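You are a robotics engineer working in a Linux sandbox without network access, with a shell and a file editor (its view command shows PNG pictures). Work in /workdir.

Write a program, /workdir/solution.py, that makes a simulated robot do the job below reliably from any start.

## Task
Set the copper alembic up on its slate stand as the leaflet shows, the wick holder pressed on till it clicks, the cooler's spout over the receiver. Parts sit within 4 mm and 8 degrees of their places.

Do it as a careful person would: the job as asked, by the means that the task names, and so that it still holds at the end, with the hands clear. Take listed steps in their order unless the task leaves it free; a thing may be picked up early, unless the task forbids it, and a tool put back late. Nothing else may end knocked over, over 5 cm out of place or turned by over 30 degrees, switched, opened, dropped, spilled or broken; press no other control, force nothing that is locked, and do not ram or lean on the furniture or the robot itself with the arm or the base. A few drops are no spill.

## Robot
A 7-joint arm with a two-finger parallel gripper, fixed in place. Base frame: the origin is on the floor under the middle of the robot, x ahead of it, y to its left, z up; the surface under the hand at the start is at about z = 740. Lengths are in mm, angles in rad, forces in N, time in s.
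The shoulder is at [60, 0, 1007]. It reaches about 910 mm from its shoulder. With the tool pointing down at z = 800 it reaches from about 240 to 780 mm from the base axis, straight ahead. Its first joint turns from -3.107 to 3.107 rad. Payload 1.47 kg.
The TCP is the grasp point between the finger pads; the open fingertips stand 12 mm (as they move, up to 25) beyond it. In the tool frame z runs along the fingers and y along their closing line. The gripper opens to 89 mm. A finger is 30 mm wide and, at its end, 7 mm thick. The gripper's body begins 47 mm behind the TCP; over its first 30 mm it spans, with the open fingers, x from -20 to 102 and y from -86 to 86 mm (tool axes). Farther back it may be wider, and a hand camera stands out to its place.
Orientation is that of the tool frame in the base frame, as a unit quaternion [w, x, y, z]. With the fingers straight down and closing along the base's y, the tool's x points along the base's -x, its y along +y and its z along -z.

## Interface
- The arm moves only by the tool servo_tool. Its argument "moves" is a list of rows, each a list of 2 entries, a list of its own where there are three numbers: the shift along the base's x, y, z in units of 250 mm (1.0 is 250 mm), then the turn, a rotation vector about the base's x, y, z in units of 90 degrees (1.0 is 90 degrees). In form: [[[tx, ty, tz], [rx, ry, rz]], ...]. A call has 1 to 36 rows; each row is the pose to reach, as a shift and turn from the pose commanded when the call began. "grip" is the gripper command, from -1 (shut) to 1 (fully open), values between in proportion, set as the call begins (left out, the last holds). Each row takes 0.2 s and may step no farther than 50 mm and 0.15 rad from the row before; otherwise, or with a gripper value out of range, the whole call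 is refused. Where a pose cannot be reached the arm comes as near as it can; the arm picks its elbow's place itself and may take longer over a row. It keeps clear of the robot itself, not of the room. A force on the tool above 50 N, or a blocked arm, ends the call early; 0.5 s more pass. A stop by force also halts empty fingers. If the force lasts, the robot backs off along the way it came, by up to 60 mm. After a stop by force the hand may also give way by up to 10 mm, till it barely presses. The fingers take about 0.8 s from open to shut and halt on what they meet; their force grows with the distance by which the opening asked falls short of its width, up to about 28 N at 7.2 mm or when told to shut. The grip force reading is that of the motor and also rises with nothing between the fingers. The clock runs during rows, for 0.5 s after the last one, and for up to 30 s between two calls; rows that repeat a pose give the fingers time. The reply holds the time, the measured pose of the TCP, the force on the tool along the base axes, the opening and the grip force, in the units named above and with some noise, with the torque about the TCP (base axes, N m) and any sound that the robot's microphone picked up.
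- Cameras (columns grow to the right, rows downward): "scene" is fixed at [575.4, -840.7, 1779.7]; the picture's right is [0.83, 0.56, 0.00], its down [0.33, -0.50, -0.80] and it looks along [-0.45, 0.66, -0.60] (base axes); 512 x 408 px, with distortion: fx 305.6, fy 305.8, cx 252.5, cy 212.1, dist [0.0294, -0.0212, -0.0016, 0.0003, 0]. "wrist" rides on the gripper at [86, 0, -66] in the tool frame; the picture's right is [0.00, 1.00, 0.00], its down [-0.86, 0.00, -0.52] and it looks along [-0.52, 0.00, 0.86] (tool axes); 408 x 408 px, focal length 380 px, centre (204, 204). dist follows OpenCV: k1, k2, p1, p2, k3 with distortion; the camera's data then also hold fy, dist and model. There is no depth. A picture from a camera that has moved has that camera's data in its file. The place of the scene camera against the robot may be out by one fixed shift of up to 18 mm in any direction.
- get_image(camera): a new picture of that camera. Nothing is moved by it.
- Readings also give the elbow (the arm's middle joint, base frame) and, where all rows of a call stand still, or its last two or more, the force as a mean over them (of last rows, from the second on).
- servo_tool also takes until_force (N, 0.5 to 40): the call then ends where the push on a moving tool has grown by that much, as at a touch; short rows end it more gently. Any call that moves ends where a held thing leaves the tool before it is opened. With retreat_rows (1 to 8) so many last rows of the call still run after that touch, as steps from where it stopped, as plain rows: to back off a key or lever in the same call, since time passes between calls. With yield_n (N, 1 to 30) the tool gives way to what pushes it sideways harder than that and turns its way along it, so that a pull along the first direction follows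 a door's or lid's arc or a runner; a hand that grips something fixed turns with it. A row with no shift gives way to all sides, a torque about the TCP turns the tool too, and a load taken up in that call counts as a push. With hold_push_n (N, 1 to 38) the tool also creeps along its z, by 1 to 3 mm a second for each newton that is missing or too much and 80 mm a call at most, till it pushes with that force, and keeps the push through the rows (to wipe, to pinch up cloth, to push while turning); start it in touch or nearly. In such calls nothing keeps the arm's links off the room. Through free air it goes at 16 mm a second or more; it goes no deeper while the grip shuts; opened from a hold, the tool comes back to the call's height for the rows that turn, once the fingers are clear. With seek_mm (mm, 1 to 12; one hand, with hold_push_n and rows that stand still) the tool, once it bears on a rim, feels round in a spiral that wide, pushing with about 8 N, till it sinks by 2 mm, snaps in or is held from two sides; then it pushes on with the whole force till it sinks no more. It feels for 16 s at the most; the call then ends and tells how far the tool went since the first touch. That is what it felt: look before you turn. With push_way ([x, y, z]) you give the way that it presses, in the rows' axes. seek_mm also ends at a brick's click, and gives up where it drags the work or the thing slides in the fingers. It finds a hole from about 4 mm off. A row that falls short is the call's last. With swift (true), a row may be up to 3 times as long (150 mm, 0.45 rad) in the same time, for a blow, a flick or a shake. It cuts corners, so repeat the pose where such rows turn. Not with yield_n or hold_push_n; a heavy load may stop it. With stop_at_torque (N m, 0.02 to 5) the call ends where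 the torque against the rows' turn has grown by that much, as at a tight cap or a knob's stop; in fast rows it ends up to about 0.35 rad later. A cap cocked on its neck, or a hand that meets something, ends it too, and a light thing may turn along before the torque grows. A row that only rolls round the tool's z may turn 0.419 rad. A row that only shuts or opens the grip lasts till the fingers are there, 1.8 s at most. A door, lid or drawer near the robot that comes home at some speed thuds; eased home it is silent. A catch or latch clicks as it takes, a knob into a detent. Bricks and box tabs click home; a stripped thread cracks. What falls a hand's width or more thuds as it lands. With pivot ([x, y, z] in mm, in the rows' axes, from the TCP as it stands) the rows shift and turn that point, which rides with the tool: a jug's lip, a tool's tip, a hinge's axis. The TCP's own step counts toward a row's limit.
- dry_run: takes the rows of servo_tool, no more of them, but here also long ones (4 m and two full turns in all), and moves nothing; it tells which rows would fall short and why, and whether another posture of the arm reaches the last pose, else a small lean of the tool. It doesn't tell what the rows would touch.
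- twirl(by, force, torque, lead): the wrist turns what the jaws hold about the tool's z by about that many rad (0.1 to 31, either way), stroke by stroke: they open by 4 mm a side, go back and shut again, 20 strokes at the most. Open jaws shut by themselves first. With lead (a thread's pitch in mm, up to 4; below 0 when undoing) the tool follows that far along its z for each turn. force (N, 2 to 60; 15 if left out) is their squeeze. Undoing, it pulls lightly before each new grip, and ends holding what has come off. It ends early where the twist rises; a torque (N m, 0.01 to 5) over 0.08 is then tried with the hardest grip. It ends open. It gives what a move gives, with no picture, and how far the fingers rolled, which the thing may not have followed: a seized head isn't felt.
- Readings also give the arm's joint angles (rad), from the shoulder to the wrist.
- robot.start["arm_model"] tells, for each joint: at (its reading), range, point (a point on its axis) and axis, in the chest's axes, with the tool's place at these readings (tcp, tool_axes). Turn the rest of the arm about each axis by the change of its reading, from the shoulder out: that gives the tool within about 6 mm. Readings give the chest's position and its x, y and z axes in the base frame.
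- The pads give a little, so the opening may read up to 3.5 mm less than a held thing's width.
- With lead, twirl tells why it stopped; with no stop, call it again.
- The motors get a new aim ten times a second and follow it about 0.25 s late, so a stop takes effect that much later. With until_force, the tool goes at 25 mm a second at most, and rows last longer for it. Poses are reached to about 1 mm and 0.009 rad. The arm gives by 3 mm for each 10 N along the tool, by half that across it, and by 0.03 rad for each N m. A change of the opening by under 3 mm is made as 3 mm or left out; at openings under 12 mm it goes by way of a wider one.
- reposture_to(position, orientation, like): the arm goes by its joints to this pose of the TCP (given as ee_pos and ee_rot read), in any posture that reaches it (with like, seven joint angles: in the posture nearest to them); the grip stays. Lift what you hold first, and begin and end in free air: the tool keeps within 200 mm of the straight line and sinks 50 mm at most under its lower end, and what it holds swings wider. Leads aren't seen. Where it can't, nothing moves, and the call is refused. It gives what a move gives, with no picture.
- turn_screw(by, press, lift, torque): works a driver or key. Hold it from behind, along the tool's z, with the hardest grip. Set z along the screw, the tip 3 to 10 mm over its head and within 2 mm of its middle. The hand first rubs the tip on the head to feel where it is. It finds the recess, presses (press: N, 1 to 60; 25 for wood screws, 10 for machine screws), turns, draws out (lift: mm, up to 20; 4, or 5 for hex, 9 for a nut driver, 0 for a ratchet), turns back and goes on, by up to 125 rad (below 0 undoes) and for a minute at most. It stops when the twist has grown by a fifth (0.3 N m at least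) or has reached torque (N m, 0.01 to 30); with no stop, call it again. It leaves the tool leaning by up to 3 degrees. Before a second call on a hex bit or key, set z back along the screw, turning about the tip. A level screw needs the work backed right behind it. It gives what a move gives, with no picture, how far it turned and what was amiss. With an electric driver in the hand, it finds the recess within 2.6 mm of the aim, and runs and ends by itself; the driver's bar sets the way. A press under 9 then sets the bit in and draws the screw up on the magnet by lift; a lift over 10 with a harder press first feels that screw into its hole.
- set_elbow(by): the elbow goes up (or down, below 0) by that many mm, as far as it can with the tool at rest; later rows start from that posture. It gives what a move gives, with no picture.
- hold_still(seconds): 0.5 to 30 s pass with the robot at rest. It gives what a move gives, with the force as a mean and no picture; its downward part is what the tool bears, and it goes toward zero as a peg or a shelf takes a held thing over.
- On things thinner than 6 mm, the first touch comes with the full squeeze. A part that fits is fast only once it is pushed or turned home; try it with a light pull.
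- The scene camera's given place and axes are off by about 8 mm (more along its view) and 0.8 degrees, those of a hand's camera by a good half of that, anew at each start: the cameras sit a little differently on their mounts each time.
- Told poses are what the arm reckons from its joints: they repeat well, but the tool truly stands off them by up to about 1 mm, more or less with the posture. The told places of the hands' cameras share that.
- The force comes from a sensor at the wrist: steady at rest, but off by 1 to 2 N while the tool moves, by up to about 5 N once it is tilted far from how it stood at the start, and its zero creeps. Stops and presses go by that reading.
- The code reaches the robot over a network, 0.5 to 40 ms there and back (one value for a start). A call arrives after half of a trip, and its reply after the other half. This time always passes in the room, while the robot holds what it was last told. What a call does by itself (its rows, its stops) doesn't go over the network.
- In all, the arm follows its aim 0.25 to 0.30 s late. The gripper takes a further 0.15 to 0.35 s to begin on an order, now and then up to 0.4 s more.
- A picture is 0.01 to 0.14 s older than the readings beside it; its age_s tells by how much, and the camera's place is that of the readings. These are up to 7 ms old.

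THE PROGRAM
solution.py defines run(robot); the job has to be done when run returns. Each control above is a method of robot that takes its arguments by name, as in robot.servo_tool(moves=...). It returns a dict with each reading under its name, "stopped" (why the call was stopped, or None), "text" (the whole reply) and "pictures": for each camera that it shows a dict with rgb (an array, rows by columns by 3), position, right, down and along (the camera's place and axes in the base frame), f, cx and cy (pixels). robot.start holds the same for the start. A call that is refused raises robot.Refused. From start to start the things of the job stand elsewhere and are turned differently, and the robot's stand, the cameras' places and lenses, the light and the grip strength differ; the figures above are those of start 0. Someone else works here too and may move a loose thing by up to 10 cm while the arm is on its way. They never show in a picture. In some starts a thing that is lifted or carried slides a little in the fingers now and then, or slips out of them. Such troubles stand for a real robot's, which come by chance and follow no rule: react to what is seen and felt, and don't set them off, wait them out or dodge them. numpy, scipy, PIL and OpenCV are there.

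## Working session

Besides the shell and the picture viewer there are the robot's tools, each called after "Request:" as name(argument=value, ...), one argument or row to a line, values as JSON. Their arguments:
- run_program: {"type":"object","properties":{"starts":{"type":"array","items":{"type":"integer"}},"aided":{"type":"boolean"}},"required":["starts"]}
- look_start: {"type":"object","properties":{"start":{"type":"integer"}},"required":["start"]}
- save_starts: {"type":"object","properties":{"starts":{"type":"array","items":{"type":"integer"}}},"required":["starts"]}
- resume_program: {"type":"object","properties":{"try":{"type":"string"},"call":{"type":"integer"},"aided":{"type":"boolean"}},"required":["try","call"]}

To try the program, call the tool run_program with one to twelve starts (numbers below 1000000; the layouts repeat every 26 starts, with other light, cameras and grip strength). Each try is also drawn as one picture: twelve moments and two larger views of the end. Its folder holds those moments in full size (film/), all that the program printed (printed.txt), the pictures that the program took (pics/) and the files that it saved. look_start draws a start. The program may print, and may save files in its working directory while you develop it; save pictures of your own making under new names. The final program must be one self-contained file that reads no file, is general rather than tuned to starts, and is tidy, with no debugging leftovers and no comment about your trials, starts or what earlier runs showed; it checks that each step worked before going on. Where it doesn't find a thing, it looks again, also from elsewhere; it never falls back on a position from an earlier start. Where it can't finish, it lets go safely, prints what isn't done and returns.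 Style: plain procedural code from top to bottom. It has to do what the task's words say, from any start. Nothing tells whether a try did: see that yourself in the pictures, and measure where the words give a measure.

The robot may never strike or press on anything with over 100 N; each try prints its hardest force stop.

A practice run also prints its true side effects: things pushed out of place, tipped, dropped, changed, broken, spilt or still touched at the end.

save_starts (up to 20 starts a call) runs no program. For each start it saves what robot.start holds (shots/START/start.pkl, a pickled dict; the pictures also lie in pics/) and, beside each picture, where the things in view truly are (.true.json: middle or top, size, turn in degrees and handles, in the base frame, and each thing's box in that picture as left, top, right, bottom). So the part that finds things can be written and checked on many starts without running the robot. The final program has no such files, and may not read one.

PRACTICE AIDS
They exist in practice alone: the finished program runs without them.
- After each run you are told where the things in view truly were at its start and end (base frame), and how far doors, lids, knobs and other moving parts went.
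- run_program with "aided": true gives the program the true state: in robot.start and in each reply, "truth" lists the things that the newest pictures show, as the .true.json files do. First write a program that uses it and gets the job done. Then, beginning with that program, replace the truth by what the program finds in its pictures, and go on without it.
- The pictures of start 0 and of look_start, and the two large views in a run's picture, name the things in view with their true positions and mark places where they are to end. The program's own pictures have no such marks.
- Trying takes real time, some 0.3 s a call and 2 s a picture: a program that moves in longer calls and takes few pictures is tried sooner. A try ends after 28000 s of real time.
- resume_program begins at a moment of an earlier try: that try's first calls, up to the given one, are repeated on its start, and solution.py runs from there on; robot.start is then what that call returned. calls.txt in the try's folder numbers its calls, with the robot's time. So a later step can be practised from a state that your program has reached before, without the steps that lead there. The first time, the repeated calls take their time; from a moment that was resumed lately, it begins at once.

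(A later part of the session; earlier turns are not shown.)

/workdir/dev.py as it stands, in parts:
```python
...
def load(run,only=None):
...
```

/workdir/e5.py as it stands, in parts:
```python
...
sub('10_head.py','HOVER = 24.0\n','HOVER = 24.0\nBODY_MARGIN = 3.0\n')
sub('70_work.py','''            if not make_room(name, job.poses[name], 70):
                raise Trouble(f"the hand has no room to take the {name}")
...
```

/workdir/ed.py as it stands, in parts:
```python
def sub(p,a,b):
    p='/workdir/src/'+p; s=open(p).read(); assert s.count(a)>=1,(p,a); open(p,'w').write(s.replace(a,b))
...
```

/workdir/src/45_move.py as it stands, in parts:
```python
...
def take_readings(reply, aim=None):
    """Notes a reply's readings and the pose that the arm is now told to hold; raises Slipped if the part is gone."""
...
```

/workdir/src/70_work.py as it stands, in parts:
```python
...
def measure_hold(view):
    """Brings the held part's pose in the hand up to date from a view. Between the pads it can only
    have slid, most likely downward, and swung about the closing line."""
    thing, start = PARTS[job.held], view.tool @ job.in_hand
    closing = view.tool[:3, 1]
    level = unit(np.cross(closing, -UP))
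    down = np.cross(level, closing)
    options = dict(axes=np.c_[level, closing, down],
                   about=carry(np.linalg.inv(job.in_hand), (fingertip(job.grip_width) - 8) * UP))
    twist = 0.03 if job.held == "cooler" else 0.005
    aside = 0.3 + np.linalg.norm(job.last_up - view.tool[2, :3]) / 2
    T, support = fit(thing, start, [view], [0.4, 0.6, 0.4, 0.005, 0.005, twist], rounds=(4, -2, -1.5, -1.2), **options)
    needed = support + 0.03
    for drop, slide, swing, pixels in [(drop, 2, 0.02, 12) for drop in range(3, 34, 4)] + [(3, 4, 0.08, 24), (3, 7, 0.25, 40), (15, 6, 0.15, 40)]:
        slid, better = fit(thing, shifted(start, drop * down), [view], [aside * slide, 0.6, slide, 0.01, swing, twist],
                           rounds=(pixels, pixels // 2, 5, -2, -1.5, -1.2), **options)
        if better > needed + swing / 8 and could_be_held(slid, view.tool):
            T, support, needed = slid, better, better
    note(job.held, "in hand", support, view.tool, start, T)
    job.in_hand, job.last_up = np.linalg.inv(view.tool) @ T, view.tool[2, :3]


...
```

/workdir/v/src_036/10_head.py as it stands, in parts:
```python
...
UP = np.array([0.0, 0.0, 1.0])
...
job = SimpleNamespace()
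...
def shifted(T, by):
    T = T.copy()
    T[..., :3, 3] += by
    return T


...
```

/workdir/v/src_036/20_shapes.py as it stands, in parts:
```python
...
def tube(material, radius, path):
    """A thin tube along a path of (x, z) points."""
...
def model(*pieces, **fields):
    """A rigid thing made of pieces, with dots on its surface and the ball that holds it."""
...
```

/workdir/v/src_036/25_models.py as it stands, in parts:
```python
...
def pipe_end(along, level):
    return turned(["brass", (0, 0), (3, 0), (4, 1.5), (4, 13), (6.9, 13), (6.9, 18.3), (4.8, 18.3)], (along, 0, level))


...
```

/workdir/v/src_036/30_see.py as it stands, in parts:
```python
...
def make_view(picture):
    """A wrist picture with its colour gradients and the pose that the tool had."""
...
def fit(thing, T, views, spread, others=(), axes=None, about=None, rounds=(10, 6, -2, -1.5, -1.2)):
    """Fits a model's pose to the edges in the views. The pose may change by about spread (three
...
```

```bash
cd /workdir; cat src/40_arm* src/45_move*; cat devtail.py build.sh mk.sh t19.py final.py
```

```text
# ---------------------------------------------------------------- arm and hand geometry

def arm_frames(q):
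    """Tool pose, joint axes and joint points for each row of joint angles."""
    arm = job.arm
    R = np.tile(job.chest[:3, :3], (len(q), 1, 1))
    t = np.tile(job.chest[:3, 3], (len(q), 1))
    axes, points = np.zeros((2, len(q), 7, 3))
    for j in range(7):
        K = np.cross(np.eye(3), arm.axis[j])
        angle = (q[:, j] - arm.at[j])[:, None, None]
        axes[:, j], points[:, j] = R @ arm.axis[j], R @ arm.point[j] + t
        R = R @ (np.eye(3) + np.sin(angle) * K + (1 - np.cos(angle)) * (K @ K))
        t = points[:, j] - R @ arm.point[j]
    T = np.tile(np.eye(4), (len(q), 1, 1))
    T[:, :3, :3], T[:, :3, 3] = R @ arm.tool_axes.T, R @ arm.tcp + t
    return T, axes, points


def solve_arm(tools, near=None):
    """Joint angles for tool poses, elbow up or close to near, and whether each pose is reached."""
    goal, along = tools[:, :3, 3], tools[:, :3, 2]
    low, high = job.arm.range.T + [[0.1], [-0.1]]
    low[3] = STRAIGHT_ELBOW
    if near is None:
        wrist = goal - 200 * along - job.shoulder
        q = np.tile([0, 0.1, 0, 1.9, 0, 1.1, 0], (len(tools), 1))
        q[:, 0] = np.arctan2(wrist[:, 1], wrist[:, 0])
    else:
        q = np.broadcast_to(near, (len(tools), 7)).copy()
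    rounds = 24 if near is None else 10
    for k in range(rounds):
        T, axes, points = arm_frames(q)
        z = T[:, :3, 2]
        error = np.c_[(goal - T[:, :3, 3]) / 300, np.cross(z, along)]
        swing = axes - (axes * z[:, None]).sum(2, keepdims=True) * z[:, None]
        J = np.concatenate([np.cross(axes, T[:, None, :3, 3] - points) / 300, swing], 2)
        Jt = J.transpose(0, 2, 1)
        pull = -q * [0, 0, 0.4, 0, 0.1, 0, 0] * (near is None and k < rounds - 6)
        rest = error[..., None] - Jt @ pull[..., None]
        step = pull + (J @ np.linalg.solve(Jt @ J + 1e-3 * np.eye(6), rest))[..., 0]
        step *= np.minimum(1, 0.4 / (np.abs(step).max(1, keepdims=True) + 1e-9))
        q[:, :6] = np.clip(q + step, low, high)[:, :6]
    T = arm_frames(q)[0]
    x = tools[:, :3, 0]
    q[:, 6] += np.arctan2((x * T[:, :3, 1]).sum(1), (x * T[:, :3, 0]).sum(1))
    miss = np.linalg.norm(goal - T[:, :3, 3], axis=1) + 200 * angle_between(T[:, :3, 2], along)
    reached = (miss < 1.5) & (np.abs(q[:, 6]) < high[6] - 0.1)
    q[:, 6] = np.clip(q[:, 6], low[6], high[6])
    return q, reached


def fingertip(opening):
    """How far the fingertips stand beyond the TCP; the fingers swing on 55 mm links."""
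    return np.sqrt(55.0 ** 2 - (opening / 2 - 8.9) ** 2) - 30


def hand_balls(opening):
    """Balls (x, y, z, radius) in the tool frame that fill the fingers, and the rest of the hand."""
    tip, half = fingertip(opening), opening / 2
    fingers = [(x, half + 3.5, tip - back, 3.5) for x in (-12, -6, 0, 6, 12) for back in (3.5, 9, 16, 24, 32)]
    fingers += [(x, half + out, tip, 0) for x in (-15, 0, 15) for out in (0, 7)]
    fingers += [(x, half, tip - back, 0) for x in (-15, 15) for back in (7, 14, 22)]
    fingers += [(x, half + 7.5, tip - back, 7) for x in (-8, 0, 8) for back in (18, 28, 38)]
    links = [(half + 15, 52), (half + 24, 64), (min(half + 41, 75), 77), (min(half + 31, 60), 90), (half / 2 + 10, 64)]
    fingers += [(x, y, tip - back, 10) for x in (-6, 6) for y, back in links]
    fingers += [(x, -y, z, r) for x, y, z, r in fingers]
    body = [(x, y, -58, 11) for x in (-11, 11) for y in (-40, -20, 0, 20, 40)]
    body += [(0, y, z, r) for z, r, wide in ((-85, 30, 20), (-115, 36, 12)) for y in (-wide, wide)]
    body += [(0, 0, z, r) for z, r in ((-145, 42), (-180, 42), (-215, 46), (-248, 46))]
    body += [(x, y, z, 13) for x, z in ((40, -60), (50, -75), (52, -88), (36, -98)) for y in (-14, 14)]
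    body += [(-44, y, z, 11) for y in (-5, 5) for z in (-91, -108)]
    body += [(91, 0, -78, 20)]
    return np.array(fingers), np.array(body, float)


def distance_to(points, things, with_table=True):
    """Distance from each point to the table or the nearest thing; beyond 60 mm it may be told too small."""
    flat = points.reshape(-1, 3)
    nearest = flat[:, 2] - job.table if with_table else np.full(len(flat), 500.0)
    for thing, T in things:
        local = (flat - T[:3, 3]) @ T[:3, :3]
        rough = np.sqrt(((local - thing.middle) ** 2).sum(1)) - thing.size
        near = np.flatnonzero(rough < nearest)
        far = rough[near] > 100
        nearest[near[far]] = rough[near[far]]
        near = near[~far]
        for shape in thing.pieces if len(near) else ():
            nearest[near] = np.minimum(nearest[near], gap_to(shape, local[near]))
    return nearest.reshape(points.shape[:-1])


def hand_room(tools, opening, obstacles, with_table=True, roughly=False):
    """Smallest gap between the hand and the obstacles; the hand's body keeps a margin of its own.
    Roughly, only the fingers' edges and the outermost balls count."""
    fingers, body = hand_balls(opening)
    balls = np.r_[fingers, body + [0, 0, 0, job.margin]]
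    if roughly:
        edges = (balls[:, 3] == 0) & (balls[:, 2] > fingertip(opening) - 1)
        outermost = (balls[:, 3] > 20) | (np.abs(balls[:, 0]) > 30) | (np.abs(balls[:, 1]) > opening / 2 + 30)
        balls = balls[edges | outermost]
    return (distance_to(carry(tools, balls[:, :3]), obstacles, with_table) - balls[:, 3]).min(-1)


def load_room(tools, obstacles):
    """Smallest gap between the hand, with what it holds, and the obstacles."""
    room = hand_room(tools, job.opening, obstacles)
    if job.held:
        room = np.minimum(room, distance_to(carry(tools @ job.in_hand, PARTS[job.held].dots[::2]), obstacles).min(1))
    return room


def arm_room(q, obstacles):
    """Smallest gap between the arm's links and the obstacles or the robot's mast, less a margin for the
    elbow's freedom."""
    _, axes, points = arm_frames(q)
    wrist, elbow = points[:, 4], points[:, 3]
    bend = wrist - 190 * axes[:, 4]
    links = [wrist, (2 * wrist + bend) / 3, (wrist + 2 * bend) / 3, bend, (bend + elbow) / 2, elbow,
             (elbow + job.shoulder) / 2, wrist + 30 * axes[:, 5], wrist - 30 * axes[:, 5]]
    links = np.stack(links, 1)
    to_mast = np.linalg.norm(links[..., :2] - MAST, axis=2) - [110, 105, 95, 85, 85, 85, 0, 0, 0]
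    return np.minimum(distance_to(links, obstacles) - 65, to_mast).min(1)


def clear_of_robot(tools):
    """Whether the hand keeps away from the robot's own column and mast."""
    points = carry(tools, [(0, 0, 0), (93, 0, -83), (0, 0, -120), (0, 0, -248)])[..., :2]
    to_column, to_mast = (np.linalg.norm(points - axis, axis=2).min(1) for axis in (job.shoulder[:2], MAST))
    return (to_column > 165) & (to_mast > 125)
# ---------------------------------------------------------------- moving

def take_readings(reply, aim=None):
    """Notes a reply's readings and the pose that the arm is now told to hold; raises Slipped if the part is gone."""
    w, x, y, z = reply["ee_rot"]
    job.tool = pose(reply["ee_pos"], Rotation.from_quat([x, y, z, w]).as_rotvec())
    job.aim = job.tool if aim is None or off_by(aim) > 12 else aim
    job.q = np.array(reply["joint angles"], float)
    job.opening = reply["opening"]
    job.force = np.array(reply["wrist_force"], float)
    heard = reply["text"].partition("heard:")[2].partition("\n")[0]
    job.clicked |= "snap" in heard or "click" in heard
    if job.held and (job.opening < job.grip_width - 6 or "left the tool" in reply["text"]):
        name, job.held = job.held, None
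        job.poses[name] = job.tool @ job.in_hand
        raise Slipped(f"the {name} slipped out of the fingers")
    return reply


def servo(poses, **options):
    """One call that leads the tool through the poses."""
    shifts = (poses[:, :3, 3] - job.aim[:3, 3]) / 250
    turns = turn_between(job.aim, poses) / (np.pi / 2)
    reply = job.robot.servo_tool(moves=[[s.tolist(), t.tolist()] for s, t in zip(shifts, turns)], **options)
    aim = poses[-1]
    if reply["stopped"]:
        corners = np.r_[job.aim[None], poses]
        line = np.concatenate([straight(a, b, 0.2) for a, b in zip(corners, corners[1:])])
        aim = line[np.linalg.norm(line[:, :3, 3] - reply["ee_pos"], axis=1).argmin()]
    return take_readings(reply, aim)


def straight(start, end, stride=40.0):
    """Poses along the straight way from start to end, one for each row."""
    shift, turn = end[:3, 3] - start[:3, 3], turn_between(start, end)
    count = int(np.clip(np.ceil(max(np.linalg.norm(shift) / stride, np.linalg.norm(turn) / 0.12)), 1, 34))
    share = np.arange(1, count + 1)[:, None] / count
    return pose(start[:3, 3] + share * shift, share * turn) @ shifted(start, -start[:3, 3])


def glide(goal, stride=40.0, **options):
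    return servo(straight(job.aim, goal, stride), **options)


def bear_down(force, by_way_of=(), **options):
    """Pushes straight down for a few seconds, with so much more force than the free hand reads; the tool
    meanwhile goes through the given poses and back."""
    push = float(np.clip(force + job.tare[2], 1, 38))
    rows = [*by_way_of] + [job.aim] * max(11 - len(by_way_of), 3)
    servo(np.stack(rows), hold_push_n=push, push_way=[0, 0, -1], **options)
    job.aim = shifted(job.tool, -GIVE * (job.force - job.tare))


def ease_off():
    """Takes the push off what the hand bears on. A stop at the least force leaves the arm slack where it stands;
    drawn back under load, it would drag the part sideways."""
    if job.force[2] > job.tare[2] + 3:
        glide(shifted(job.aim, -4 * UP), 0.5, until_force=0.5)
        job.aim = job.tool
    glide(shifted(job.aim, (job.tool[2, 3] - job.aim[2, 3]) * UP))


def off_by(goal):
    return np.linalg.norm(goal[:3, 3] - job.tool[:3, 3]) + 100 * np.linalg.norm(turn_between(job.tool, goal))


def set_opening(opening):
    servo(job.aim[None], grip=float(np.clip(2 * opening / FULL_OPENING - 1, -1, 1)))


def joint_path(corners):
    """Joint angles along straight joint moves through the corners, a row's length apart."""
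    path = [corners[0][None]]
    for a, b in zip(corners, corners[1:]):
        T = arm_frames(np.linspace(a, b, 13))[0]
        shift = np.linalg.norm(np.diff(T[:, :3, 3], axis=0), axis=1).max()
        turn = np.linalg.norm(turn_between(T[:-1], T[1:]), axis=1).max()
        count = int(np.ceil(12 * max(shift / 36, turn / 0.125, 1e-3)))
        path.append(np.linspace(a, b, count + 1)[1:])
    return np.concatenate(path)


def clearance_of(path, obstacles):
    """How near hand, load and arm come to things along a path; close to its ends only coming nearer counts."""
    path = np.r_[path, (path[1:] + path[:-1]) / 2]
    tools = arm_frames(path)[0]
    room = np.minimum(load_room(tools, obstacles), arm_room(path, obstacles) + 20)
    counts = np.ones(len(path), bool)
    for end in (0, len(path) // 2):
        counts &= room < room[end] - 2 + 0.15 * np.linalg.norm(tools[:, :3, 3] - tools[end, :3, 3], axis=1)
    return room[counts].min(initial=25) if clear_of_robot(tools).sum() >= len(path) - 2 else 0


def route(goal_q):
    """Corners of the shortest roomy one of some joint paths that rise, cross over and come down; or None."""
    obstacles = others_than()
    ends = np.stack([job.q, goal_q])
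    tools = arm_frames(ends)[0]
    outward = unit((tools[:, :3, 3] - job.shoulder) * [1, 1, 0])
    routes = [list(ends)]
    for height in (0, 35, 70, 120, 180, 250, 330):
        rise = (tools[:, 2, 3].max() + height - tools[:, 2, 3])[:, None] * UP
        begun = solve_arm(shifted(tools, np.minimum(rise / 2, 70)), ends)[0]
        above = solve_arm(shifted(tools, rise), begun)[0]
        routes += [[job.q, *above, goal_q], [job.q, begun[0], *above, begun[1], goal_q]]
        for inward in (90, 200):
            drawn_in = solve_arm(shifted(tools, rise - inward * outward), begun)[0]
            routes += [[job.q, *drawn_in, goal_q], [job.q, begun[0], *drawn_in, begun[1], goal_q],
                       [job.q, above[0], *drawn_in, above[1], goal_q]]
    paths = [joint_path(corners) for corners in routes]
    places = [arm_frames(path)[0][:, :3, 3] for path in paths]
    lengths = [np.linalg.norm(np.diff(p, axis=0), axis=1).sum() + p[:, 2].max() + 20 * len(corners)
               for p, corners in zip(places, routes)]
    best, least = None, np.inf
    for i in np.argsort(lengths):
        clearance = clearance_of(paths[i], obstacles) if lengths[i] < least else 0
        if clearance > 4 and lengths[i] + 6000 / clearance - 240 < least:
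            best, least = routes[i], lengths[i] + 6000 / clearance - 240
    return best


def swing_to(goal, goal_q):
    """Moves by the joints to a pose, or along the same way by rows where that is refused."""
    x, y, z, w = Rotation.from_matrix(goal[:3, :3]).as_quat().tolist()
    try:
        reply = job.robot.reposture_to(position=goal[:3, 3].tolist(), orientation=[w, x, y, z], like=goal_q.tolist())
        take_readings(reply, None if reply["stopped"] else goal)
    except job.robot.Refused:
        poses = arm_frames(joint_path([job.q, goal_q])[1:])[0]
        poses[-1] = goal
        for rows in np.array_split(poses, 1 + len(poses) // 16):
            reply = servo(np.r_[straight(job.aim, rows[0]), rows[1:]][:36])
            if reply["stopped"] or off_by(rows[-1]) > 8:
                return False
    return not reply["stopped"] and off_by(goal) < 8


def travel(goal, goal_q):
    """Goes to a tool pose through free air; tells whether it got there."""
    for _ in range(2):
        corners = route(goal_q)
        if corners is None:
            return False
        stops = [corners[0]]
        for corner in corners[1:]:
            change = np.abs(corner - stops[-1])
            if change.max() > 0.03:
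                stops.extend(np.linspace(stops[-1], corner, 2 + int(change[:6].max() / 1.1))[1:])
        legs = [(arm_frames(q[None])[0][0], q) for q in stops[1:-1]] + [(goal, goal_q)]
        if all(swing_to(*leg) for leg in legs):
            return True
    return False


class _Log:
    def __init__(self, robot):
        self._r = robot; self.start = robot.start; self.Refused = robot.Refused; self.log = [('start', {}, robot.start)]
    def __getattr__(self, name):
        f = getattr(self._r, name)
        def call(**kw):
            try: r = f(**kw)
            except self._r.Refused as e:
                self.log.append((name, kw, {'refused': str(e), 'text': 'REFUSED ' + str(e)})); note('REFUSED', name, str(e)[:150]); raise
            import copy
            state = {k: copy.deepcopy(getattr(job, k, None)) for k in ('poses', 'held', 'in_hand', 'mount_error', 'table', 'seated', 'slate_colour', 'grip_width', 'hold', 'rested', 'last_down')}
            self.log.append((name, kw, {**r, 'state': state, 'pictures': {k: v for k, v in r.get('pictures', {}).items() if name == 'get_image'}}))
            if r.get('stopped') and 'until_force' not in kw: note('STOPPED', name, r['stopped'])
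            extra = [l for l in r['text'].split('\n') if l.split(':')[0] not in ('clock', 'ee_pos', 'ee_rot', 'wrist_force', 'moment', 'opening', 'grasp_force', 'joint angles', 'elbow', 'chest position', 'chest axes', 'taken', 'mean force') and not l.startswith('joints allow')]
            if extra and name != 'get_image' and (not r.get('stopped') or any(w in r['text'] for w in ('heard',))): note('TEXT', ' | '.join(extra)[:300])
            return r
        return call
_notes = []
def _fmt(a):
    if isinstance(a, np.ndarray) and a.shape == (4, 4): return '<%s t%.1f>' % (_fmt(a[:3, 3]), tilt_of(a))
    if isinstance(a, (np.ndarray, list, tuple)): return '[' + ' '.join(_fmt(x) for x in a) + ']'
    if isinstance(a, (float, np.floating)): return '%.2f' % a if abs(a) < 5 else '%.1f' % a
    return str(a)[:160].replace('\n', '|')
def note(*a):
    import time
    if len(a) > 1 and isinstance(a[1], str) and a[1] == 'in hand':
        tool, start, T = a[3:]
        a = a[:3] + ((T[:3, 3] - start[:3, 3]) @ tool[:3, :3], np.degrees(turn_between(start, T) @ tool[:3, :3]))
    _notes.append('%d %ds ' % (len(job.robot.log) - 1, time.process_time()) + ' '.join(_fmt(x) for x in a))
    open('notes.txt', 'a').write(_notes[-1] + '\n')
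_run = run
def run(robot):
    import pickle
    L = _Log(robot)
    try: _run(L)
    except Exception:
        import traceback
        open('notes.txt', 'a').write(traceback.format_exc()); print('CRASH')
    finally: pickle.dump(L.log, open('log.pkl', 'wb'))
#!/bin/bash
cd /workdir; python3 - <<'P'
import glob
s='\n\n\n'.join(open(f).read().strip('\n') for f in sorted(glob.glob('src/*.py')))+'\n'
open('solution.py','w').write(s+open('devtail.py').read())
P
python3 -m pyflakes solution.py 2>/dev/null; python3 -c "import ast;ast.parse(open('/workdir/solution.py').read())"; wc -l solution.py
#!/bin/bash
# mk.sh extra.py : dev build with an extra tail
cd /workdir; ./build.sh >/dev/null; python3 - "$1" <<'P'
import sys
s=open('solution.py').read(); i=s.index('\n\nclass _Log:')
open('solution.py','w').write(s[:i]+'\n\n'+open(sys.argv[1]).read()+s[i:])
P
exec(open('/workdir/dev.py').read())
import collections
def note(*a): job.sup=a[2]
H=pickle.load(open('v/holds.pkl','rb')); job.clicked=False; part=int(sys.argv[1]); res=collections.defaultdict(list); t0=time.process_time(); n=0
for h in H[part::2]:
    s=h['s']; job.held=None; take_readings(h['reply']); job.mount=h['mount']; job.mount_error=s['mount_error']; v=make_view(h['reply']['pictures']['wrist'])
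    job.held=name=s['held']; job.grip_width=s['grip_width']; job.first_up=h['first_up']; job.table=740.
    def go(prior,first):
        job.in_hand=prior; job.first_hold=first; job.last_up=s['last_down']; measure_hold(v); return job.in_hand
    err=lambda X,Y:np.abs(carry(X,PARTS[name].dots[::20])-carry(Y,PARTS[name].dots[::20])).max()
    X=go(s['in_hand'],h['first']); n+=1; sup0=job.sup
    if err(X,h['after'])>1.5: print(h['run'],h['call'],name,'now',X[:3,3]-s['in_hand'][:3,3],'%.2f'%job.sup,'before',h['after'][:3,3]-s['in_hand'][:3,3])
    if len(sys.argv)>2 and n%2==0:
        up=v.tool[2,:3]*[1,0,1]; up=unit(up)
        for d in (6,13,21,28):
            P=shifted(X,d*up); Y=go(P,P); res[name,d].append(err(Y,X)<2.5)
            if err(Y,X)>2.5 and part==0 and name in sys.argv[2].split(','): print('   ',name,h['run'],h['call'],d,Y[:3,3]-X[:3,3],'%.1f'%np.degrees(turn_between(X,Y))[1],'%.2f vs %.2f'%(job.sup,sup0))
print('time per measure %.2f'%((time.process_time()-t0)/(n+sum(map(len,res.values())))))
for name in PARTS: print(name,[f'{sum(res[name,d])}/{len(res[name,d])}' for d in (6,13,21,28)])
import ast,glob
s='\n\n\n'.join(open(f).read().strip('\n') for f in sorted(glob.glob('/workdir/src/*.py')))+'\n'
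drop=set()
for n in ast.walk(ast.parse(s)):
    if isinstance(n,ast.Expr) and isinstance(n.value,ast.Call) and getattr(n.value.func,'id','')=='note':
        drop|=set(range(n.lineno,n.end_lineno+1))
s=''.join(l for i,l in enumerate(s.splitlines(True),1) if i not in drop)
tree=ast.parse(s); assert 'note(' not in s
open('/workdir/solution.py','w').write(s)
# unused names
import builtins
top={t.id for n in tree.body if isinstance(n,ast.Assign) for x in n.targets for t in ast.walk(x) if isinstance(t,ast.Name)}|{n.name for n in tree.body if isinstance(n,(ast.FunctionDef,ast.ClassDef))}|{(a.asname or a.name) for n in tree.body if isinstance(n,(ast.Import,ast.ImportFrom)) for a in n.names}
loads={n.id for n in ast.walk(tree) if isinstance(n,ast.Name) and isinstance(n.ctx,ast.Load)}
print('unused top:',top-loads-{'run'})
for f in tree.body:
    if isinstance(f,ast.FunctionDef):
        st={n.id for n in ast.walk(f) if isinstance(n,ast.Name) and isinstance(n.ctx,ast.Store)}|{a.arg for n in ast.walk(f) if isinstance(n,ast.arguments) for a in n.args+[x for x in (n.vararg,n.kwarg) if x]}|{n.name for n in ast.walk(f) if isinstance(n,(ast.FunctionDef,ast.ExceptHandler)) and n is not f and n.name}
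        ld={n.id for n in ast.walk(f) if isinstance(n,ast.Name) and isinstance(n.ctx,ast.Load)}
        if st-ld-{'_'}: print(f.name,'unused',st-ld-{'_'})
        if ld-st-top-set(dir(builtins)): print(f.name,'UNDEFINED',ld-st-top-set(dir(builtins)))
at=[n for n in ast.walk(tree) if isinstance(n,ast.Attribute) and getattr(n.value,'id','')=='job']
print('job attrs never read:',{n.attr for n in at if isinstance(n.ctx,ast.Store)}-{n.attr for n in at if isinstance(n.ctx,ast.Load)})
print(len(s.splitlines()),'lines; longest',max(map(len,s.splitlines())))
```

```bash
cd /workdir; cat ed.py; cat dev.py; grep -n "def measure_hold" -A22 v/sol_037.py; cat x_pipe.py; cat nt.sh nb.sh
```

```text
def sub(p,a,b):
    p='/workdir/src/'+p; s=open(p).read(); assert s.count(a)>=1,(p,a); open(p,'w').write(s.replace(a,b))
def redo(p,name,new):
    import re
    p='/workdir/src/'+p; s=open(p).read()
    m=re.search(r'^(@functools.cache\n)?def '+name+r'\(.*?(?=^\S|\Z)'.replace('.*?','[^\n]*\n.*?'),s,re.S|re.M); assert m,(p,name)
    open(p,'w').write((s[:m.start()]+(new.strip('\n')+'\n\n\n' if new.strip() else '')+s[m.end():]).rstrip('\n')+'\n')
import pickle,glob,time,sys,re
def _src(pat): return ''.join(open(f).read() for f in sorted(glob.glob('/workdir/src/'+pat)))
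exec(compile(_src('*.py'),'all','exec'))
def load(run,only=None):
    L=job.log=pickle.load(open(f'/workdir/runs/{run}/log.pkl','rb')); d=L[0][2]
    job.arm=SimpleNamespace(**{k:np.array(v,float) for k,v in d['arm_model'].items()}); job.arm.axis=unit(job.arm.axis)
    job.chest=pose(d['chest position']); job.shoulder=carry(job.chest,job.arm.point[0])
    job.held=None; job.margin=3; job.clicked=False; job.seated=[]; take_readings(d); job.mount_error=np.eye(4)
    job.mount=np.linalg.inv(job.tool)@told_pose(d['pictures']['wrist'])
    V=[];T={}
    for i,(n,k,r) in enumerate(L):
        if 'ee_pos' in r: take_readings(r)
        for t in r.get('truth',[]):
            if 'size' in t: T.setdefault(t['name'].split()[-1],t)
        if n=='get_image' and 'wrist' in r['pictures'] and (only is None or only(i)):
            job.mount_error=r.get('state',{}).get('mount_error',np.eye(4)); v=make_view(r['pictures']['wrist']); v.state=r.get('state'); v.name=r.get('name'); v.truth={t['name'].split()[-1]:t for t in r.get('truth',[])}; v.call=i; V.append(v)
    return V,T
def remask(V):
    for v in V: v.open=open_pixels(v)
def overlay(view,things,centre=None,half=None,size=500,dots=True):
    if centre is None: u,s=np.array([203.5,203.5]),204
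    else: u,z=project(view,np.array(centre,float)); s=half*view.f/z
    k=size/(2*s); M=np.array([[1/k,0,u[0]-s],[0,1/k,u[1]-s]])
    im=cv2.warpAffine((view.rgb[:,:,::-1]**0.75*255).astype('u1'),M,(size,size),flags=cv2.INTER_CUBIC|cv2.WARP_INVERSE_MAP)
    for m,T in things:
        e=edge_evidence(m,T,view,(),2,3000)
        for p in (e.pixels-u+s)*k: cv2.circle(im,(int(p[0]*8),int(p[1]*8)),8,(255,255,0),-1,cv2.LINE_AA,3)
    return im
def grid(ims,n,path='/workdir/v/a.png'):
    ims=list(ims); ims+=[ims[0]*0]*(-len(ims)%n); cv2.imwrite(path,np.vstack([np.hstack(ims[i:i+n]) for i in range(0,len(ims),n)]))
def mk(*pieces,middle=(0,0,0)): return SimpleNamespace(pieces=list(pieces),middle=np.array(middle,float))
np.set_printoptions(precision=2,suppress=True,linewidth=170)
def accumulate(views,T,rmax,z0,z1,step=0.25,n=72,sector=None):
    r,z=np.meshgrid(np.arange(0.5,rmax,step),np.arange(z1,z0,-step))
    a=np.arange(n)*2*np.pi/n
    if sector: a=np.linspace(*sector,n)
    tot=np.zeros(r.shape);cnt=np.zeros(r.shape)
    for v in views:
        for t in a:
            P=carry(T,np.stack([r*np.cos(t),r*np.sin(t),z],-1).reshape(-1,3)); w=T[:3,:3]@[-np.sin(t),np.cos(t),0]
            p,_=project(v,P); p2,_=project(v,P+0.1*w); d=unit(p2-p).astype('f4')
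            ok=sample(v.open,p)>0
            ax,dn=sample(v.across,p),sample(v.downward,p)
            c=np.linalg.norm(ax*d[:,1:]-dn*d[:,:1],axis=1); l=np.linalg.norm(ax*d[:,:1]+dn*d[:,1:],axis=1)
            s=np.maximum(c-1.0*l,0); s=s/(s+0.06)
            tot+=(s*ok).reshape(r.shape);cnt+=ok.reshape(r.shape)
    return tot/(cnt+1)
def show_acc(A,rmax,z0,z1,step=0.25,k=3,outline=None,g=1.5):
    im=cv2.resize((np.clip(A/A.max(),0,1)**g*255).astype('u1'),None,fx=k,fy=k,interpolation=cv2.INTER_CUBIC)
    im=cv2.applyColorMap(im,cv2.COLORMAP_INFERNO)
    X=lambda r:int(((r-0.5)/step+0.5)*k); Y=lambda z:int(((z1-z)/step+0.5)*k)
    o=im.copy()
    for r in range(5,int(rmax),5): cv2.line(o,(X(r),0),(X(r),5000),(255,255,255),1)
    for z in range(int(np.ceil(z0/5)*5),int(z1),5): cv2.line(o,(0,Y(z)),(5000,Y(z)),(255,255,255),1)
    im=cv2.addWeighted(im,.75,o,.25,0)
    for r in range(5,int(rmax),5): cv2.putText(im,str(r),(X(r)-8,12),0,.4,(255,255,255))
    for z in range(int(np.ceil(z0/5)*5),int(z1),5): cv2.putText(im,str(z),(0,Y(z)+4),0,.4,(255,255,255))
    for ol in outline or []:
        cv2.polylines(im,[np.array([(X(r),Y(z)) for r,z in ol])],False,(255,255,0),1,cv2.LINE_AA)
    return im
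def peaks(A,z1,step=0.25,n=8):
    m=(A==ndimage.maximum_filter(A,5)); i,j=np.nonzero(m); o=np.argsort(-A[i,j])[:n]
    return [(float(0.5+j[k]*step),float(z1-i[k]*step),round(float(A[i[k],j[k]]),2)) for k in o]
def hcat(ims,path='/workdir/v/a.png'):
    h=max(i.shape[0] for i in ims); cv2.imwrite(path,np.hstack([np.pad(i,((0,h-i.shape[0]),(0,4),(0,0))) for i in ims]))
def shape_gain(build,P,pts_local,gain_local):
    m=build(**P); cols=[]
    best=np.full(len(pts_local),1e9); info=np.zeros((len(pts_local),3))
    for k,s in enumerate(m.pieces):
        if s.kind=='turned':
            l=pts_local-s.at; rz=np.c_[np.hypot(l[:,0],l[:,1]),l[:,2]]
            for i in range(len(s.corners)-1):
                a,b=s.corners[i],s.corners[i+1]; t=np.clip((rz-a)@(b-a)/((b-a)@(b-a)),0,1); d=np.linalg.norm(rz-a-t[:,None]*(b-a),axis=1)
                u=d<best-1e-6; best[u]=d[u]; info[u]=np.c_[0*t+k,0*t+i,t][u]
        elif s.kind=='slab':
            d=np.sort(np.minimum(abs(pts_local-s.low),abs(pts_local-s.high)),1)[:,1]; u=d<best-1e-6; best[u]=d[u]; info[u]=[k,0,0]
        else:
            D=np.linalg.norm(pts_local[:,None]-s.centres,axis=2); d=abs(D.min(1)-s.radius); u=d<best-1e-6; best[u]=d[u]; info[u]=np.c_[0*d+k,0*d,D.argmin(1)/(len(s.centres)-1)][u]
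    for key in P:
        m2=build(**{**P,key:P[key]+0.01}); d=np.zeros_like(pts_local)
        for k,(s,s2) in enumerate(zip(m.pieces,m2.pieces)):
            u=info[:,0]==k; p=pts_local[u]
            if s.kind=='turned':
                i=info[u,1].astype(int); t=info[u,2:]; dc=s2.corners-s.corners; e=dc[i]*(1-t)+dc[i+1]*t
                d[u]=unit((p-s.at)*[1,1,0])*e[:,:1]+UP*e[:,1:]+(s2.at-s.at)
            elif s.kind=='slab':
                d[u]=(abs(p-s.low)<.01)*(s2.low-s.low)+(abs(p-s.high)<.01)*(s2.high-s.high)
            else:
                if len(s.centres)!=len(s2.centres): continue
                i=np.rint(info[u,2]*(len(s.centres)-1)).astype(int)
                d[u]=s2.centres[i]-s.centres[i]+unit(p-s.centres[i])*(s2.radius-s.radius)
        cols.append((d*gain_local).sum(1)/0.01)
    return np.stack(cols,1)
def fit_shape(build,P,sets,free_mount=False,pose_spread=(4,4,1e-3,1e-4,1e-4,.02),widths=(2,1.5,1.2,1,1,.8),pspread=1.0):
    """sets: list of [T,views,mount_error,(pose_spread)]"""
    P=dict(P); P0=dict(P); n=len(P)
    for w in widths:
        m=build(**P); St=[];G=[]
        for j,S in enumerate(sets):
            T,views=S[:2]; job.mount_error=S[2]
            for v in views:
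                e=edge_evidence(m,T,v,(),4,2000); c=camera_of(v)
                if len(e.points)==0: continue
                g=np.zeros((len(e.points),n+12*len(sets)))
                g[:,:n]=shape_gain(build,P,carry(np.linalg.inv(T),e.points),e.gain@T[:3,:3])
                g[:,n+12*j:n+12*j+6]=rigid_gain(e,T[:3,3])
                g[:,n+12*j+6:n+12*j+12]=-rigid_gain(e,c[:3,3])@np.kron(np.eye(2),c[:3,:3])
                St.append(e.strength);G.append(g)
        St=np.concatenate(St);G=np.concatenate(G)
        sp=np.r_[[pspread]*n,np.concatenate([np.r_[S[3] if len(S)>3 else pose_spread,([4]*3+[.008]*3) if free_mount else [1e-5]*6] for S in sets])]
        home=np.zeros(len(sp)); home[:n]=[P0[k]-P[k] for k in P]
        st=least_squares(St,G,sp,home,w)
        for k,key in enumerate(P): P[key]+=st[k]
        for j,S in enumerate(sets):
            s=st[n+12*j:n+12*j+12]; S[0]=nudged(S[0],s[:6],S[0][:3,3]); S[2]=S[2]@pose(s[6:9],s[9:])
    print('support',round(edge_support(St),3),{k:round(float(v),2) for k,v in P.items()})
    return P
def setup(run):
    g=pickle.load(open('/workdir/v/gt.pkl','rb'))[run]
    V,T=load(run); job.mount_error=g['me']; remask(V); S=g['stand']; job.table=S[2,3]-12
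    job.poses={'stand':S,'board':S,'posts':S,'pipe':g['pipe'],'leaflet':g['leaflet']}
    P=carry(S,np.stack(combinations(np.arange(-130,131,10),[-45,45],[SLATE]),1))
    job.slate_colour=np.median(np.concatenate([sample(v.rgb,project(v,P)[0])[sample(v.open,project(v,P)[0])>0] for v in V if v.name=='stand']),0)
    return V,T,g
def colour_view(v):
    c=np.maximum(colour_maps(v).astype('f4'),0)@np.array([[1,.3,0],[1,1,0],[1,0,1],[0,.4,1],[.5,.5,.5]],'f4')
    return SimpleNamespace(**{**v.__dict__,'rgb':c.clip(0,1)})
def note(*a): print(*[np.round(x,2) if isinstance(x,(np.ndarray,float,np.floating)) else x for x in a if not(isinstance(x,np.ndarray) and x.shape==(4,4))])
def restore(run,call):
    """job as it was just before the given call"""
    V,T=load(run,lambda i:call-12<=i<call); L=job.log
    job.held=None
    for n,k,r in L[:call]:
        if 'ee_pos' in r: take_readings(r)
    s=L[min(call,len(L)-1)][2].get('state') or L[call-1][2]['state']
    for k,v in s.items(): setattr(job,k,v)
    return V
1637:def measure_hold(view):
1638-    """Brings the held part's pose in the hand up to date from a view. Between the pads it can only
1639-    have slid, most likely downward, and swung about the closing line."""
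1640-    thing, start = PARTS[job.held], view.tool @ job.in_hand
1641-    closing = view.tool[:3, 1]
1642-    level = unit(np.cross(closing, -UP))
1643-    options = dict(axes=np.c_[level, closing, np.cross(level, closing)],
1644-                   about=carry(np.linalg.inv(job.in_hand), (fingertip(job.grip_width) - 8) * UP))
1645-    twist = 0.03 if job.held == "cooler" else 0.005
1646-    aside = 0.3 + np.linalg.norm(job.last_down - UP @ view.tool[:3, :3]) / 2
1647-    T, support = fit(thing, start, [view], [0.4, 0.6, 0.4, 0.005, 0.005, twist], rounds=(4, -2, -1.5, -1.2), **options)
1648-    for slide, swing, pixels in ((3, 0.02, 16), (4, 0.08, 24), (7, 0.25, 40)):
1649-        slid, better = fit(thing, start, [view], [aside * slide, 0.6, slide, 0.01, swing, twist],
1650-                           rounds=(pixels, pixels // 2, 5, -2, -1.5, -1.2), **options)
1651-        if better > support + 0.03:
1652-            T, support = slid, better
1653-    job.in_hand, job.last_down = np.linalg.inv(view.tool) @ T, UP @ view.tool[:3, :3]
1654-
1655-
1656-def still_there(name, views):
1657-    """Measures a loose part once more, with the hand before it; tells whether it is where it was seen."""
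1658-    thing, T, view = PARTS[name], job.poses[name], take_view()
1659-    lean = 0.03 if tilt_of(T) > 0.5 else 0
def run(robot):
    prepare(robot); survey()
    rnd = np.random.default_rng(int(abs(robot.start["ee_pos"][0]) * 10))
    views = locate("pipe")
    hold = plan_grip("pipe", None)
    assert take("pipe", hold, views)
    up, toward = rnd.choice([0, 0, 40, 100]), rnd.uniform(0, 0.3)
    stand = job.poses["stand"]
    glide(shifted(job.aim, up * UP - toward * up * stand[:3, 1] + rnd.normal(size=3) * [2, 2, 0]) @ pose(turn=rnd.normal(size=3) * 0.03))
    note("drop", up, toward)
    job.held = None
    set_opening(16)
    robot.hold_still(seconds=2)
    job.table += 140
    for along in (330, 110, -110, -330):
        look_around(carry(stand, [along, 15, 15]), 400, [32, 32, 32])
    look_around(carry(stand, [5, 95, 20]), 340, [32, 44, 32])
#!/bin/bash
grep -v 'TEXT \(mean force: [^|]*| \)\?joints allow[^|]*$' runs/$1/notes.txt | sed 's/stopped in row \([0-9]*\):.*tool got/row\1/; s/joints allow a turn[^|]*//; s/ [0-9]*s / /'
#!/bin/bash
# brief notes: only what is unusual
/workdir/nt.sh $1 | python3 -c "
import sys,re
for l in sys.stdin:
    l=l.rstrip(); n=[float(x) for x in re.findall(r'-?\d+\.?\d*',l)]
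    if ' in hand ' in l and n[1]>.28 and max(map(abs,n[2:]))<.8: continue
    if ' base seen ' in l and n[1]>.25 and max(map(abs,n[2:]))<.9: continue
    if ' gripped ' in l and abs(n[1]-n[2])<1.3: continue
    if ' before the grip ' in l and n[1]>.3 and n[2]<n[1]+.03: continue
    if ' located ' in l and n[1]>.85 and n[-1]<1: continue
    if ' lowered ' in l and n[3]<1.6 and 'True' in l: continue
    if ' checked ' in l and n[1]>.28 and max(map(abs,n[2:5]))<1.6 and n[5]<2 and n[6]<3: continue
    if ' plan True ' in l and n[7]>160 and n[-1]>160: continue
    if 'heard: snap' in l and 'thud' not in l: continue
    print(l[:170])
"
```

```bash
cd /workdir; python3 - <<'P'
exec(open('ed.py').read())
sub('70_work.py','''    needed = support + 0.03
    for drop, slide, swing, pixels in [(drop, 2, 0.02, 12) for drop in range(3, 34, 4)] + [(3, 4, 0.08, 24), (3, 7, 0.25, 40), (15, 6, 0.15, 40)]:
''','''    searches = [(drop, 2, 0.02, 12) for drop in range(3, 34, 4)] + [(drop, 4, 0.07, 24) for drop in range(0, 34, 8)]
    needed = support + 0.03
    for drop, slide, swing, pixels in searches + [(0, 7, 0.25, 40)]:
''')
sub('70_work.py','if better > needed + swing / 8 and could_be_held','if better > needed + swing / 16 and could_be_held')
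P
export OMP_NUM_THREADS=1; (python3 t19.py 0 x > v/t19_0.txt 2>&1 &) ; timeout 570 python3 t19.py 1 x > v/t19_1.txt 2>&1; sleep 5; cat v/t19_0.txt v/t19_1.txt
```

```text
020_start36 487 pipe now [-0.21 -0.09 -0.03] 0.35 before [-0.37 -0.11 -4.69]
020_start39 173 stove now [ 0.05  0.14 -0.03] 0.37 before [ 0.88  0.26 -2.02]
036_start42 326 coil now [-7.33  0.19 -0.08] 0.37 before [-6.53  0.32 -2.21]
036_start43 380 pipe now [-0.21  0.61  7.85] 0.40 before [0.56 0.62 2.82]
time per measure 0.24
burner ['9/9', '9/9', '9/9', '9/9']
wick holder ['13/13', '13/13', '13/13', '13/13']
stove ['8/8', '6/8', '6/8', '3/8']
boiler ['11/11', '11/11', '11/11', '11/11']
column ['8/8', '8/8', '8/8', '8/8']
herb insert ['12/12', '12/12', '12/12', '12/12']
dome ['8/8', '8/8', '8/8', '8/8']
receiver ['9/11', '7/11', '6/11', '5/11']
cooler ['8/8', '7/8', '7/8', '7/8']
coil ['12/12', '12/12', '12/12', '12/12']
pipe ['0/11', '0/11', '0/11', '1/11']
020_start29 123 stove now [ 0.01  0.13 -0.04] 0.39 before [ 0.53  0.05 -1.54]
020_start36 490 pipe now [7.59 0.25 7.85] 0.35 before [ 9.17  0.57 -1.16]
036_start42 317 coil now [-0.05  0.17 -0.01] 0.36 before [ 7.3  -0.6   0.52]
036_start46 321 coil now [-2.05 -0.19 -0.48] 0.47 before [-2.74 -0.24 -2.69]
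036_start46 374 pipe now [ 0.22 -0.18 -0.  ] 0.36 before [ 0.83 -0.29 -3.44]
036_start61 109 stove now [0.43 0.07 0.19] 0.43 before [ 1.11 -0.15 -1.24]
time per measure 0.24
burner ['8/8', '8/8', '8/8', '8/8']
wick holder ['12/12', '12/12', '12/12', '12/12']
stove ['9/9', '7/9', '7/9', '3/9']
boiler ['10/10', '10/10', '10/10', '10/10']
column ['9/9', '8/9', '7/9', '9/9']
herb insert ['10/10', '10/10', '10/10', '10/10']
dome ['11/11', '11/11', '11/11', '11/11']
receiver ['9/9', '7/9', '8/9', '6/9']
cooler ['10/10', '8/10', '7/10', '6/10']
coil ['9/10', '9/10', '9/10', '10/10']
pipe ['0/13', '1/13', '1/13', '2/13']
```

```bash
cd /workdir; export OMP_NUM_THREADS=1; timeout 570 python3 t19.py 0 stove,cooler,pipe 2>&1 | head -90
```

```text
    stove 020_start30 119 28 [ 0.82  0.11 -2.53] -1.4 0.41 vs 0.41
    pipe 020_start30 359 6 [ 0.24 -0.11 -5.97] 0.1 0.37 vs 0.33
    pipe 020_start30 359 13 [ 0.6  -0.12 -4.37] 0.4 0.37 vs 0.33
    pipe 020_start30 359 21 [ 0.63 -0.13 -4.37] 0.4 0.37 vs 0.33
    pipe 020_start30 359 28 [ 1.13 -0.07 -7.96] 0.7 0.36 vs 0.33
020_start36 487 pipe now [-0.21 -0.09 -0.03] 0.35 before [-0.37 -0.11 -4.69]
    cooler 020_start37 388 13 [ 0.23  0.03 -1.95] -1.3 0.46 vs 0.45
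    cooler 020_start37 388 21 [ 0.2   0.09 -2.46] -1.6 0.46 vs 0.45
    pipe 020_start37 447 6 [ 0.43 -0.02 -5.94] 0.1 0.39 vs 0.37
    pipe 020_start37 447 13 [ 0.5  -0.13 -4.46] 0.3 0.40 vs 0.37
    pipe 020_start37 447 21 [ 0.5  -0.14 -4.46] 0.3 0.40 vs 0.37
    pipe 020_start37 447 28 [ 0.48 -0.15 -5.06] 0.2 0.40 vs 0.37
020_start39 173 stove now [ 0.05  0.14 -0.03] 0.37 before [ 0.88  0.26 -2.02]
    pipe 020_start41 547 6 [ 0.25  0.02 -5.93] 0.1 0.36 vs 0.34
    pipe 020_start41 547 13 [  0.13  -0.01 -12.99] 0.0 0.34 vs 0.34
    pipe 020_start41 547 21 [ 0.56 -0.07 -4.33] 0.3 0.36 vs 0.34
    pipe 020_start41 547 28 [ 0.37 -0.06 -3.68] 0.2 0.36 vs 0.34
036_start42 326 coil now [-7.33  0.19 -0.08] 0.37 before [-6.53  0.32 -2.21]
    pipe 036_start42 355 6 [ 0.35  0.09 -5.94] 0.1 0.37 vs 0.37
    pipe 036_start42 355 13 [ 0.59  0.03 -4.98] 0.6 0.38 vs 0.37
    pipe 036_start42 355 21 [ 0.6   0.03 -6.38] 0.4 0.38 vs 0.37
    pipe 036_start42 355 28 [ 0.61  0.01 -7.17] 0.4 0.38 vs 0.37
036_start43 380 pipe now [-0.21  0.61  7.85] 0.40 before [0.56 0.62 2.82]
    pipe 036_start43 394 6 [-0.01  0.06  4.89] -0.0 0.38 vs 0.37
    pipe 036_start43 394 13 [-0.1   0.13  5.9 ] -0.1 0.38 vs 0.37
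    pipe 036_start43 394 21 [-0.07  0.12  5.97] -0.0 0.38 vs 0.37
    pipe 036_start43 430 6 [-0.59  0.17  4.77] -0.3 0.39 vs 0.37
    pipe 036_start43 430 13 [-0.65  0.19  5.08] -0.4 0.39 vs 0.37
    pipe 036_start43 430 21 [-0.65  0.19  5.04] -0.4 0.39 vs 0.37
    pipe 036_start43 430 28 [-0.44  0.16  3.13] -0.3 0.39 vs 0.37
    pipe 036_start43 521 6 [ 0.19 -0.13 -5.98] 0.0 0.41 vs 0.39
    pipe 036_start43 521 13 [ 1.41  0.14 -7.96] 0.8 0.43 vs 0.39
    pipe 036_start43 521 21 [ 1.49  0.09 -8.79] 0.8 0.42 vs 0.39
    pipe 036_start43 521 28 [ 1.27  0.14 -7.21] 0.8 0.42 vs 0.39
    stove 036_start46 117 13 [ 0.63  0.36 -2.63] -1.6 0.41 vs 0.38
    stove 036_start46 117 28 [ 0.75  0.32 -3.21] -1.9 0.42 vs 0.38
    pipe 036_start46 371 6 [ 0.18 -0.15 -5.95] 0.1 0.37 vs 0.35
    pipe 036_start46 371 13 [ 1.26 -0.6  -8.58] 0.8 0.38 vs 0.35
    pipe 036_start46 371 21 [ 1.15 -0.51 -8.57] 0.7 0.38 vs 0.35
    pipe 036_start46 371 28 [ 1.05 -0.52 -7.92] 0.7 0.38 vs 0.35
    stove 036_start49 128 21 [ 0.78 -0.02 -2.21] -1.3 0.40 vs 0.39
    stove 036_start49 128 28 [ 0.81 -0.02 -2.26] -1.4 0.40 vs 0.39
    pipe 036_start49 355 6 [ 0.32  0.12 -5.98] 0.1 0.39 vs 0.37
    pipe 036_start49 355 13 [ 1.27  0.15 -8.38] 0.8 0.40 vs 0.37
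    pipe 036_start49 355 21 [ 1.14  0.17 -8.34] 0.7 0.39 vs 0.37
    pipe 036_start49 355 28 [ 1.18  0.05 -7.53] 0.8 0.40 vs 0.37
    pipe 036_start53 391 6 [ 0.03 -0.05 -5.99] 0.0 0.36 vs 0.36
    pipe 036_start53 391 13 [ 1.37 -0.29 -5.42] 0.8 0.38 vs 0.36
    pipe 036_start53 391 21 [ 1.32 -0.3  -5.34] 0.9 0.38 vs 0.36
    pipe 036_start53 391 28 [ 0.84 -0.29 -3.96] 0.6 0.38 vs 0.36
    stove 036_start57 121 28 [ 0.7  -0.08 -2.35] -0.9 0.48 vs 0.44
    stove 036_start60 138 13 [ 0.62 -0.21 -2.42] -1.4 0.43 vs 0.38
    stove 036_start60 138 21 [ 0.73 -0.24 -2.89] -1.7 0.42 vs 0.38
    stove 036_start60 138 28 [ 0.82 -0.26 -2.87] -1.6 0.43 vs 0.38
    cooler 036_start60 353 28 [ 0.53 -0.03 -2.35] -1.3 0.47 vs 0.46
    pipe 036_start60 410 6 [ 0.34  0.09 -5.96] 0.1 0.36 vs 0.36
    pipe 036_start60 410 13 [ 0.84  0.04 -9.05] 0.5 0.37 vs 0.36
    pipe 036_start60 410 21 [ 0.84  0.04 -9.  ] 0.5 0.37 vs 0.36
    pipe 036_start60 410 28 [ 0.73  0.15 -6.57] 0.7 0.37 vs 0.36
time per measure 0.23
burner ['9/9', '9/9', '9/9', '9/9']
wick holder ['13/13', '13/13', '13/13', '13/13']
stove ['8/8', '6/8', '6/8', '3/8']
boiler ['11/11', '11/11', '11/11', '11/11']
column ['8/8', '8/8', '8/8', '8/8']
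herb insert ['12/12', '12/12', '12/12', '12/12']
dome ['8/8', '8/8', '8/8', '8/8']
receiver ['9/11', '7/11', '6/11', '5/11']
cooler ['8/8', '7/8', '7/8', '7/8']
coil ['12/12', '12/12', '12/12', '12/12']
pipe ['0/11', '0/11', '0/11', '1/11']
```

```bash
cd /workdir; cat > t20.py <<'P'
exec(open('/workdir/dev.py').read())
H=[h for h in pickle.load(open('v/holds.pkl','rb')) if h['s']['held']=='pipe']; job.clicked=False
def mkpipe(r): return model(tube("copper", r, [(-65, 88), (-65, 105.3), (-62, 113.6), (-53.1, 117.6), (-30.3, 117.6),(58, 66.6), (62.9, 61), (65, 55), (65, 18)]), pipe_end(-65, 70), pipe_end(65, 0))
Ms={r:mkpipe(r) for r in (4.8,4.9,5.0,5.1,5.2)}
zs=np.arange(-12,12.1,2); acc={r:[] for r in Ms}
for h in H[::2]:
    s=h['s']; job.held=None; take_readings(h['reply']); job.mount=h['mount']; job.mount_error=s['mount_error']; v=make_view(h['reply']['pictures']['wrist'])
    X=h['first']
    for r,m in Ms.items():
        row=[]
        for z in zs:
            T,sup=fit(m,v.tool@shifted(X,z*UP),[v],[0.6,0.6,0.02,0.005,0.01,0.005],axes=v.tool[:3,:3],rounds=(4,-2,-1.5,-1.2)); row.append(sup)
        acc[r].append(row)
print(zs)
for r in Ms: a=np.array(acc[r]); print(r,np.round(a.mean(0)*100,1),zs[a.argmax(1)].astype(int))
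P
OMP_NUM_THREADS=1 timeout 570 python3 t20.py
```

```text
[-12. -10.  -8.  -6.  -4.  -2.   0.   2.   4.   6.   8.  10.  12.]
4.8 [33.5 35.4 37.  36.8 36.  36.  35.9 35.5 34.5 33.8 32.9 31.2 29.9] [ -6  -6  -6  -4  -6  -8  -6  -8   4   8   8   4   8  -8  -8  -8  -8  -4 -10  -2  -6 -12 -10  -4]
4.9 [31.3 33.7 35.9 36.3 35.7 35.6 35.8 35.4 34.7 33.6 33.2 32.2 30.5] [-6 -4 -6 -4 -2 -2 -6 -4  8  8  8  8 10 -6 -4 -8 -8 -2 -8  0 -4  0 -8 -4]
5.0 [29.6 31.1 33.5 34.4 34.7 35.  35.4 35.2 34.6 33.6 33.  32.1 30.8] [ 0 -4 -6  2 -2  0  2 -4  8 10 10  8 12  0 -4 -8 -6  0 -2  0 -4  0 -8 -2]
5.1 [27.1 29.3 31.5 32.5 33.1 33.7 34.7 34.7 34.5 33.6 32.9 32.2 30.9] [ 0 -4  0  2 -2  0 -2 -4  8 10 10 10 12  2 -6 -8  2  0 -2  0 -4  0  0  0]
5.2 [25.8 27.1 29.4 30.  31.3 32.3 33.6 34.  33.7 33.3 32.7 31.9 30.5] [ 4  0  2  2  2  0  2  4  8 10 10 10 10  2  4  4  0 -4  2  0  0  0  0 -2]
```

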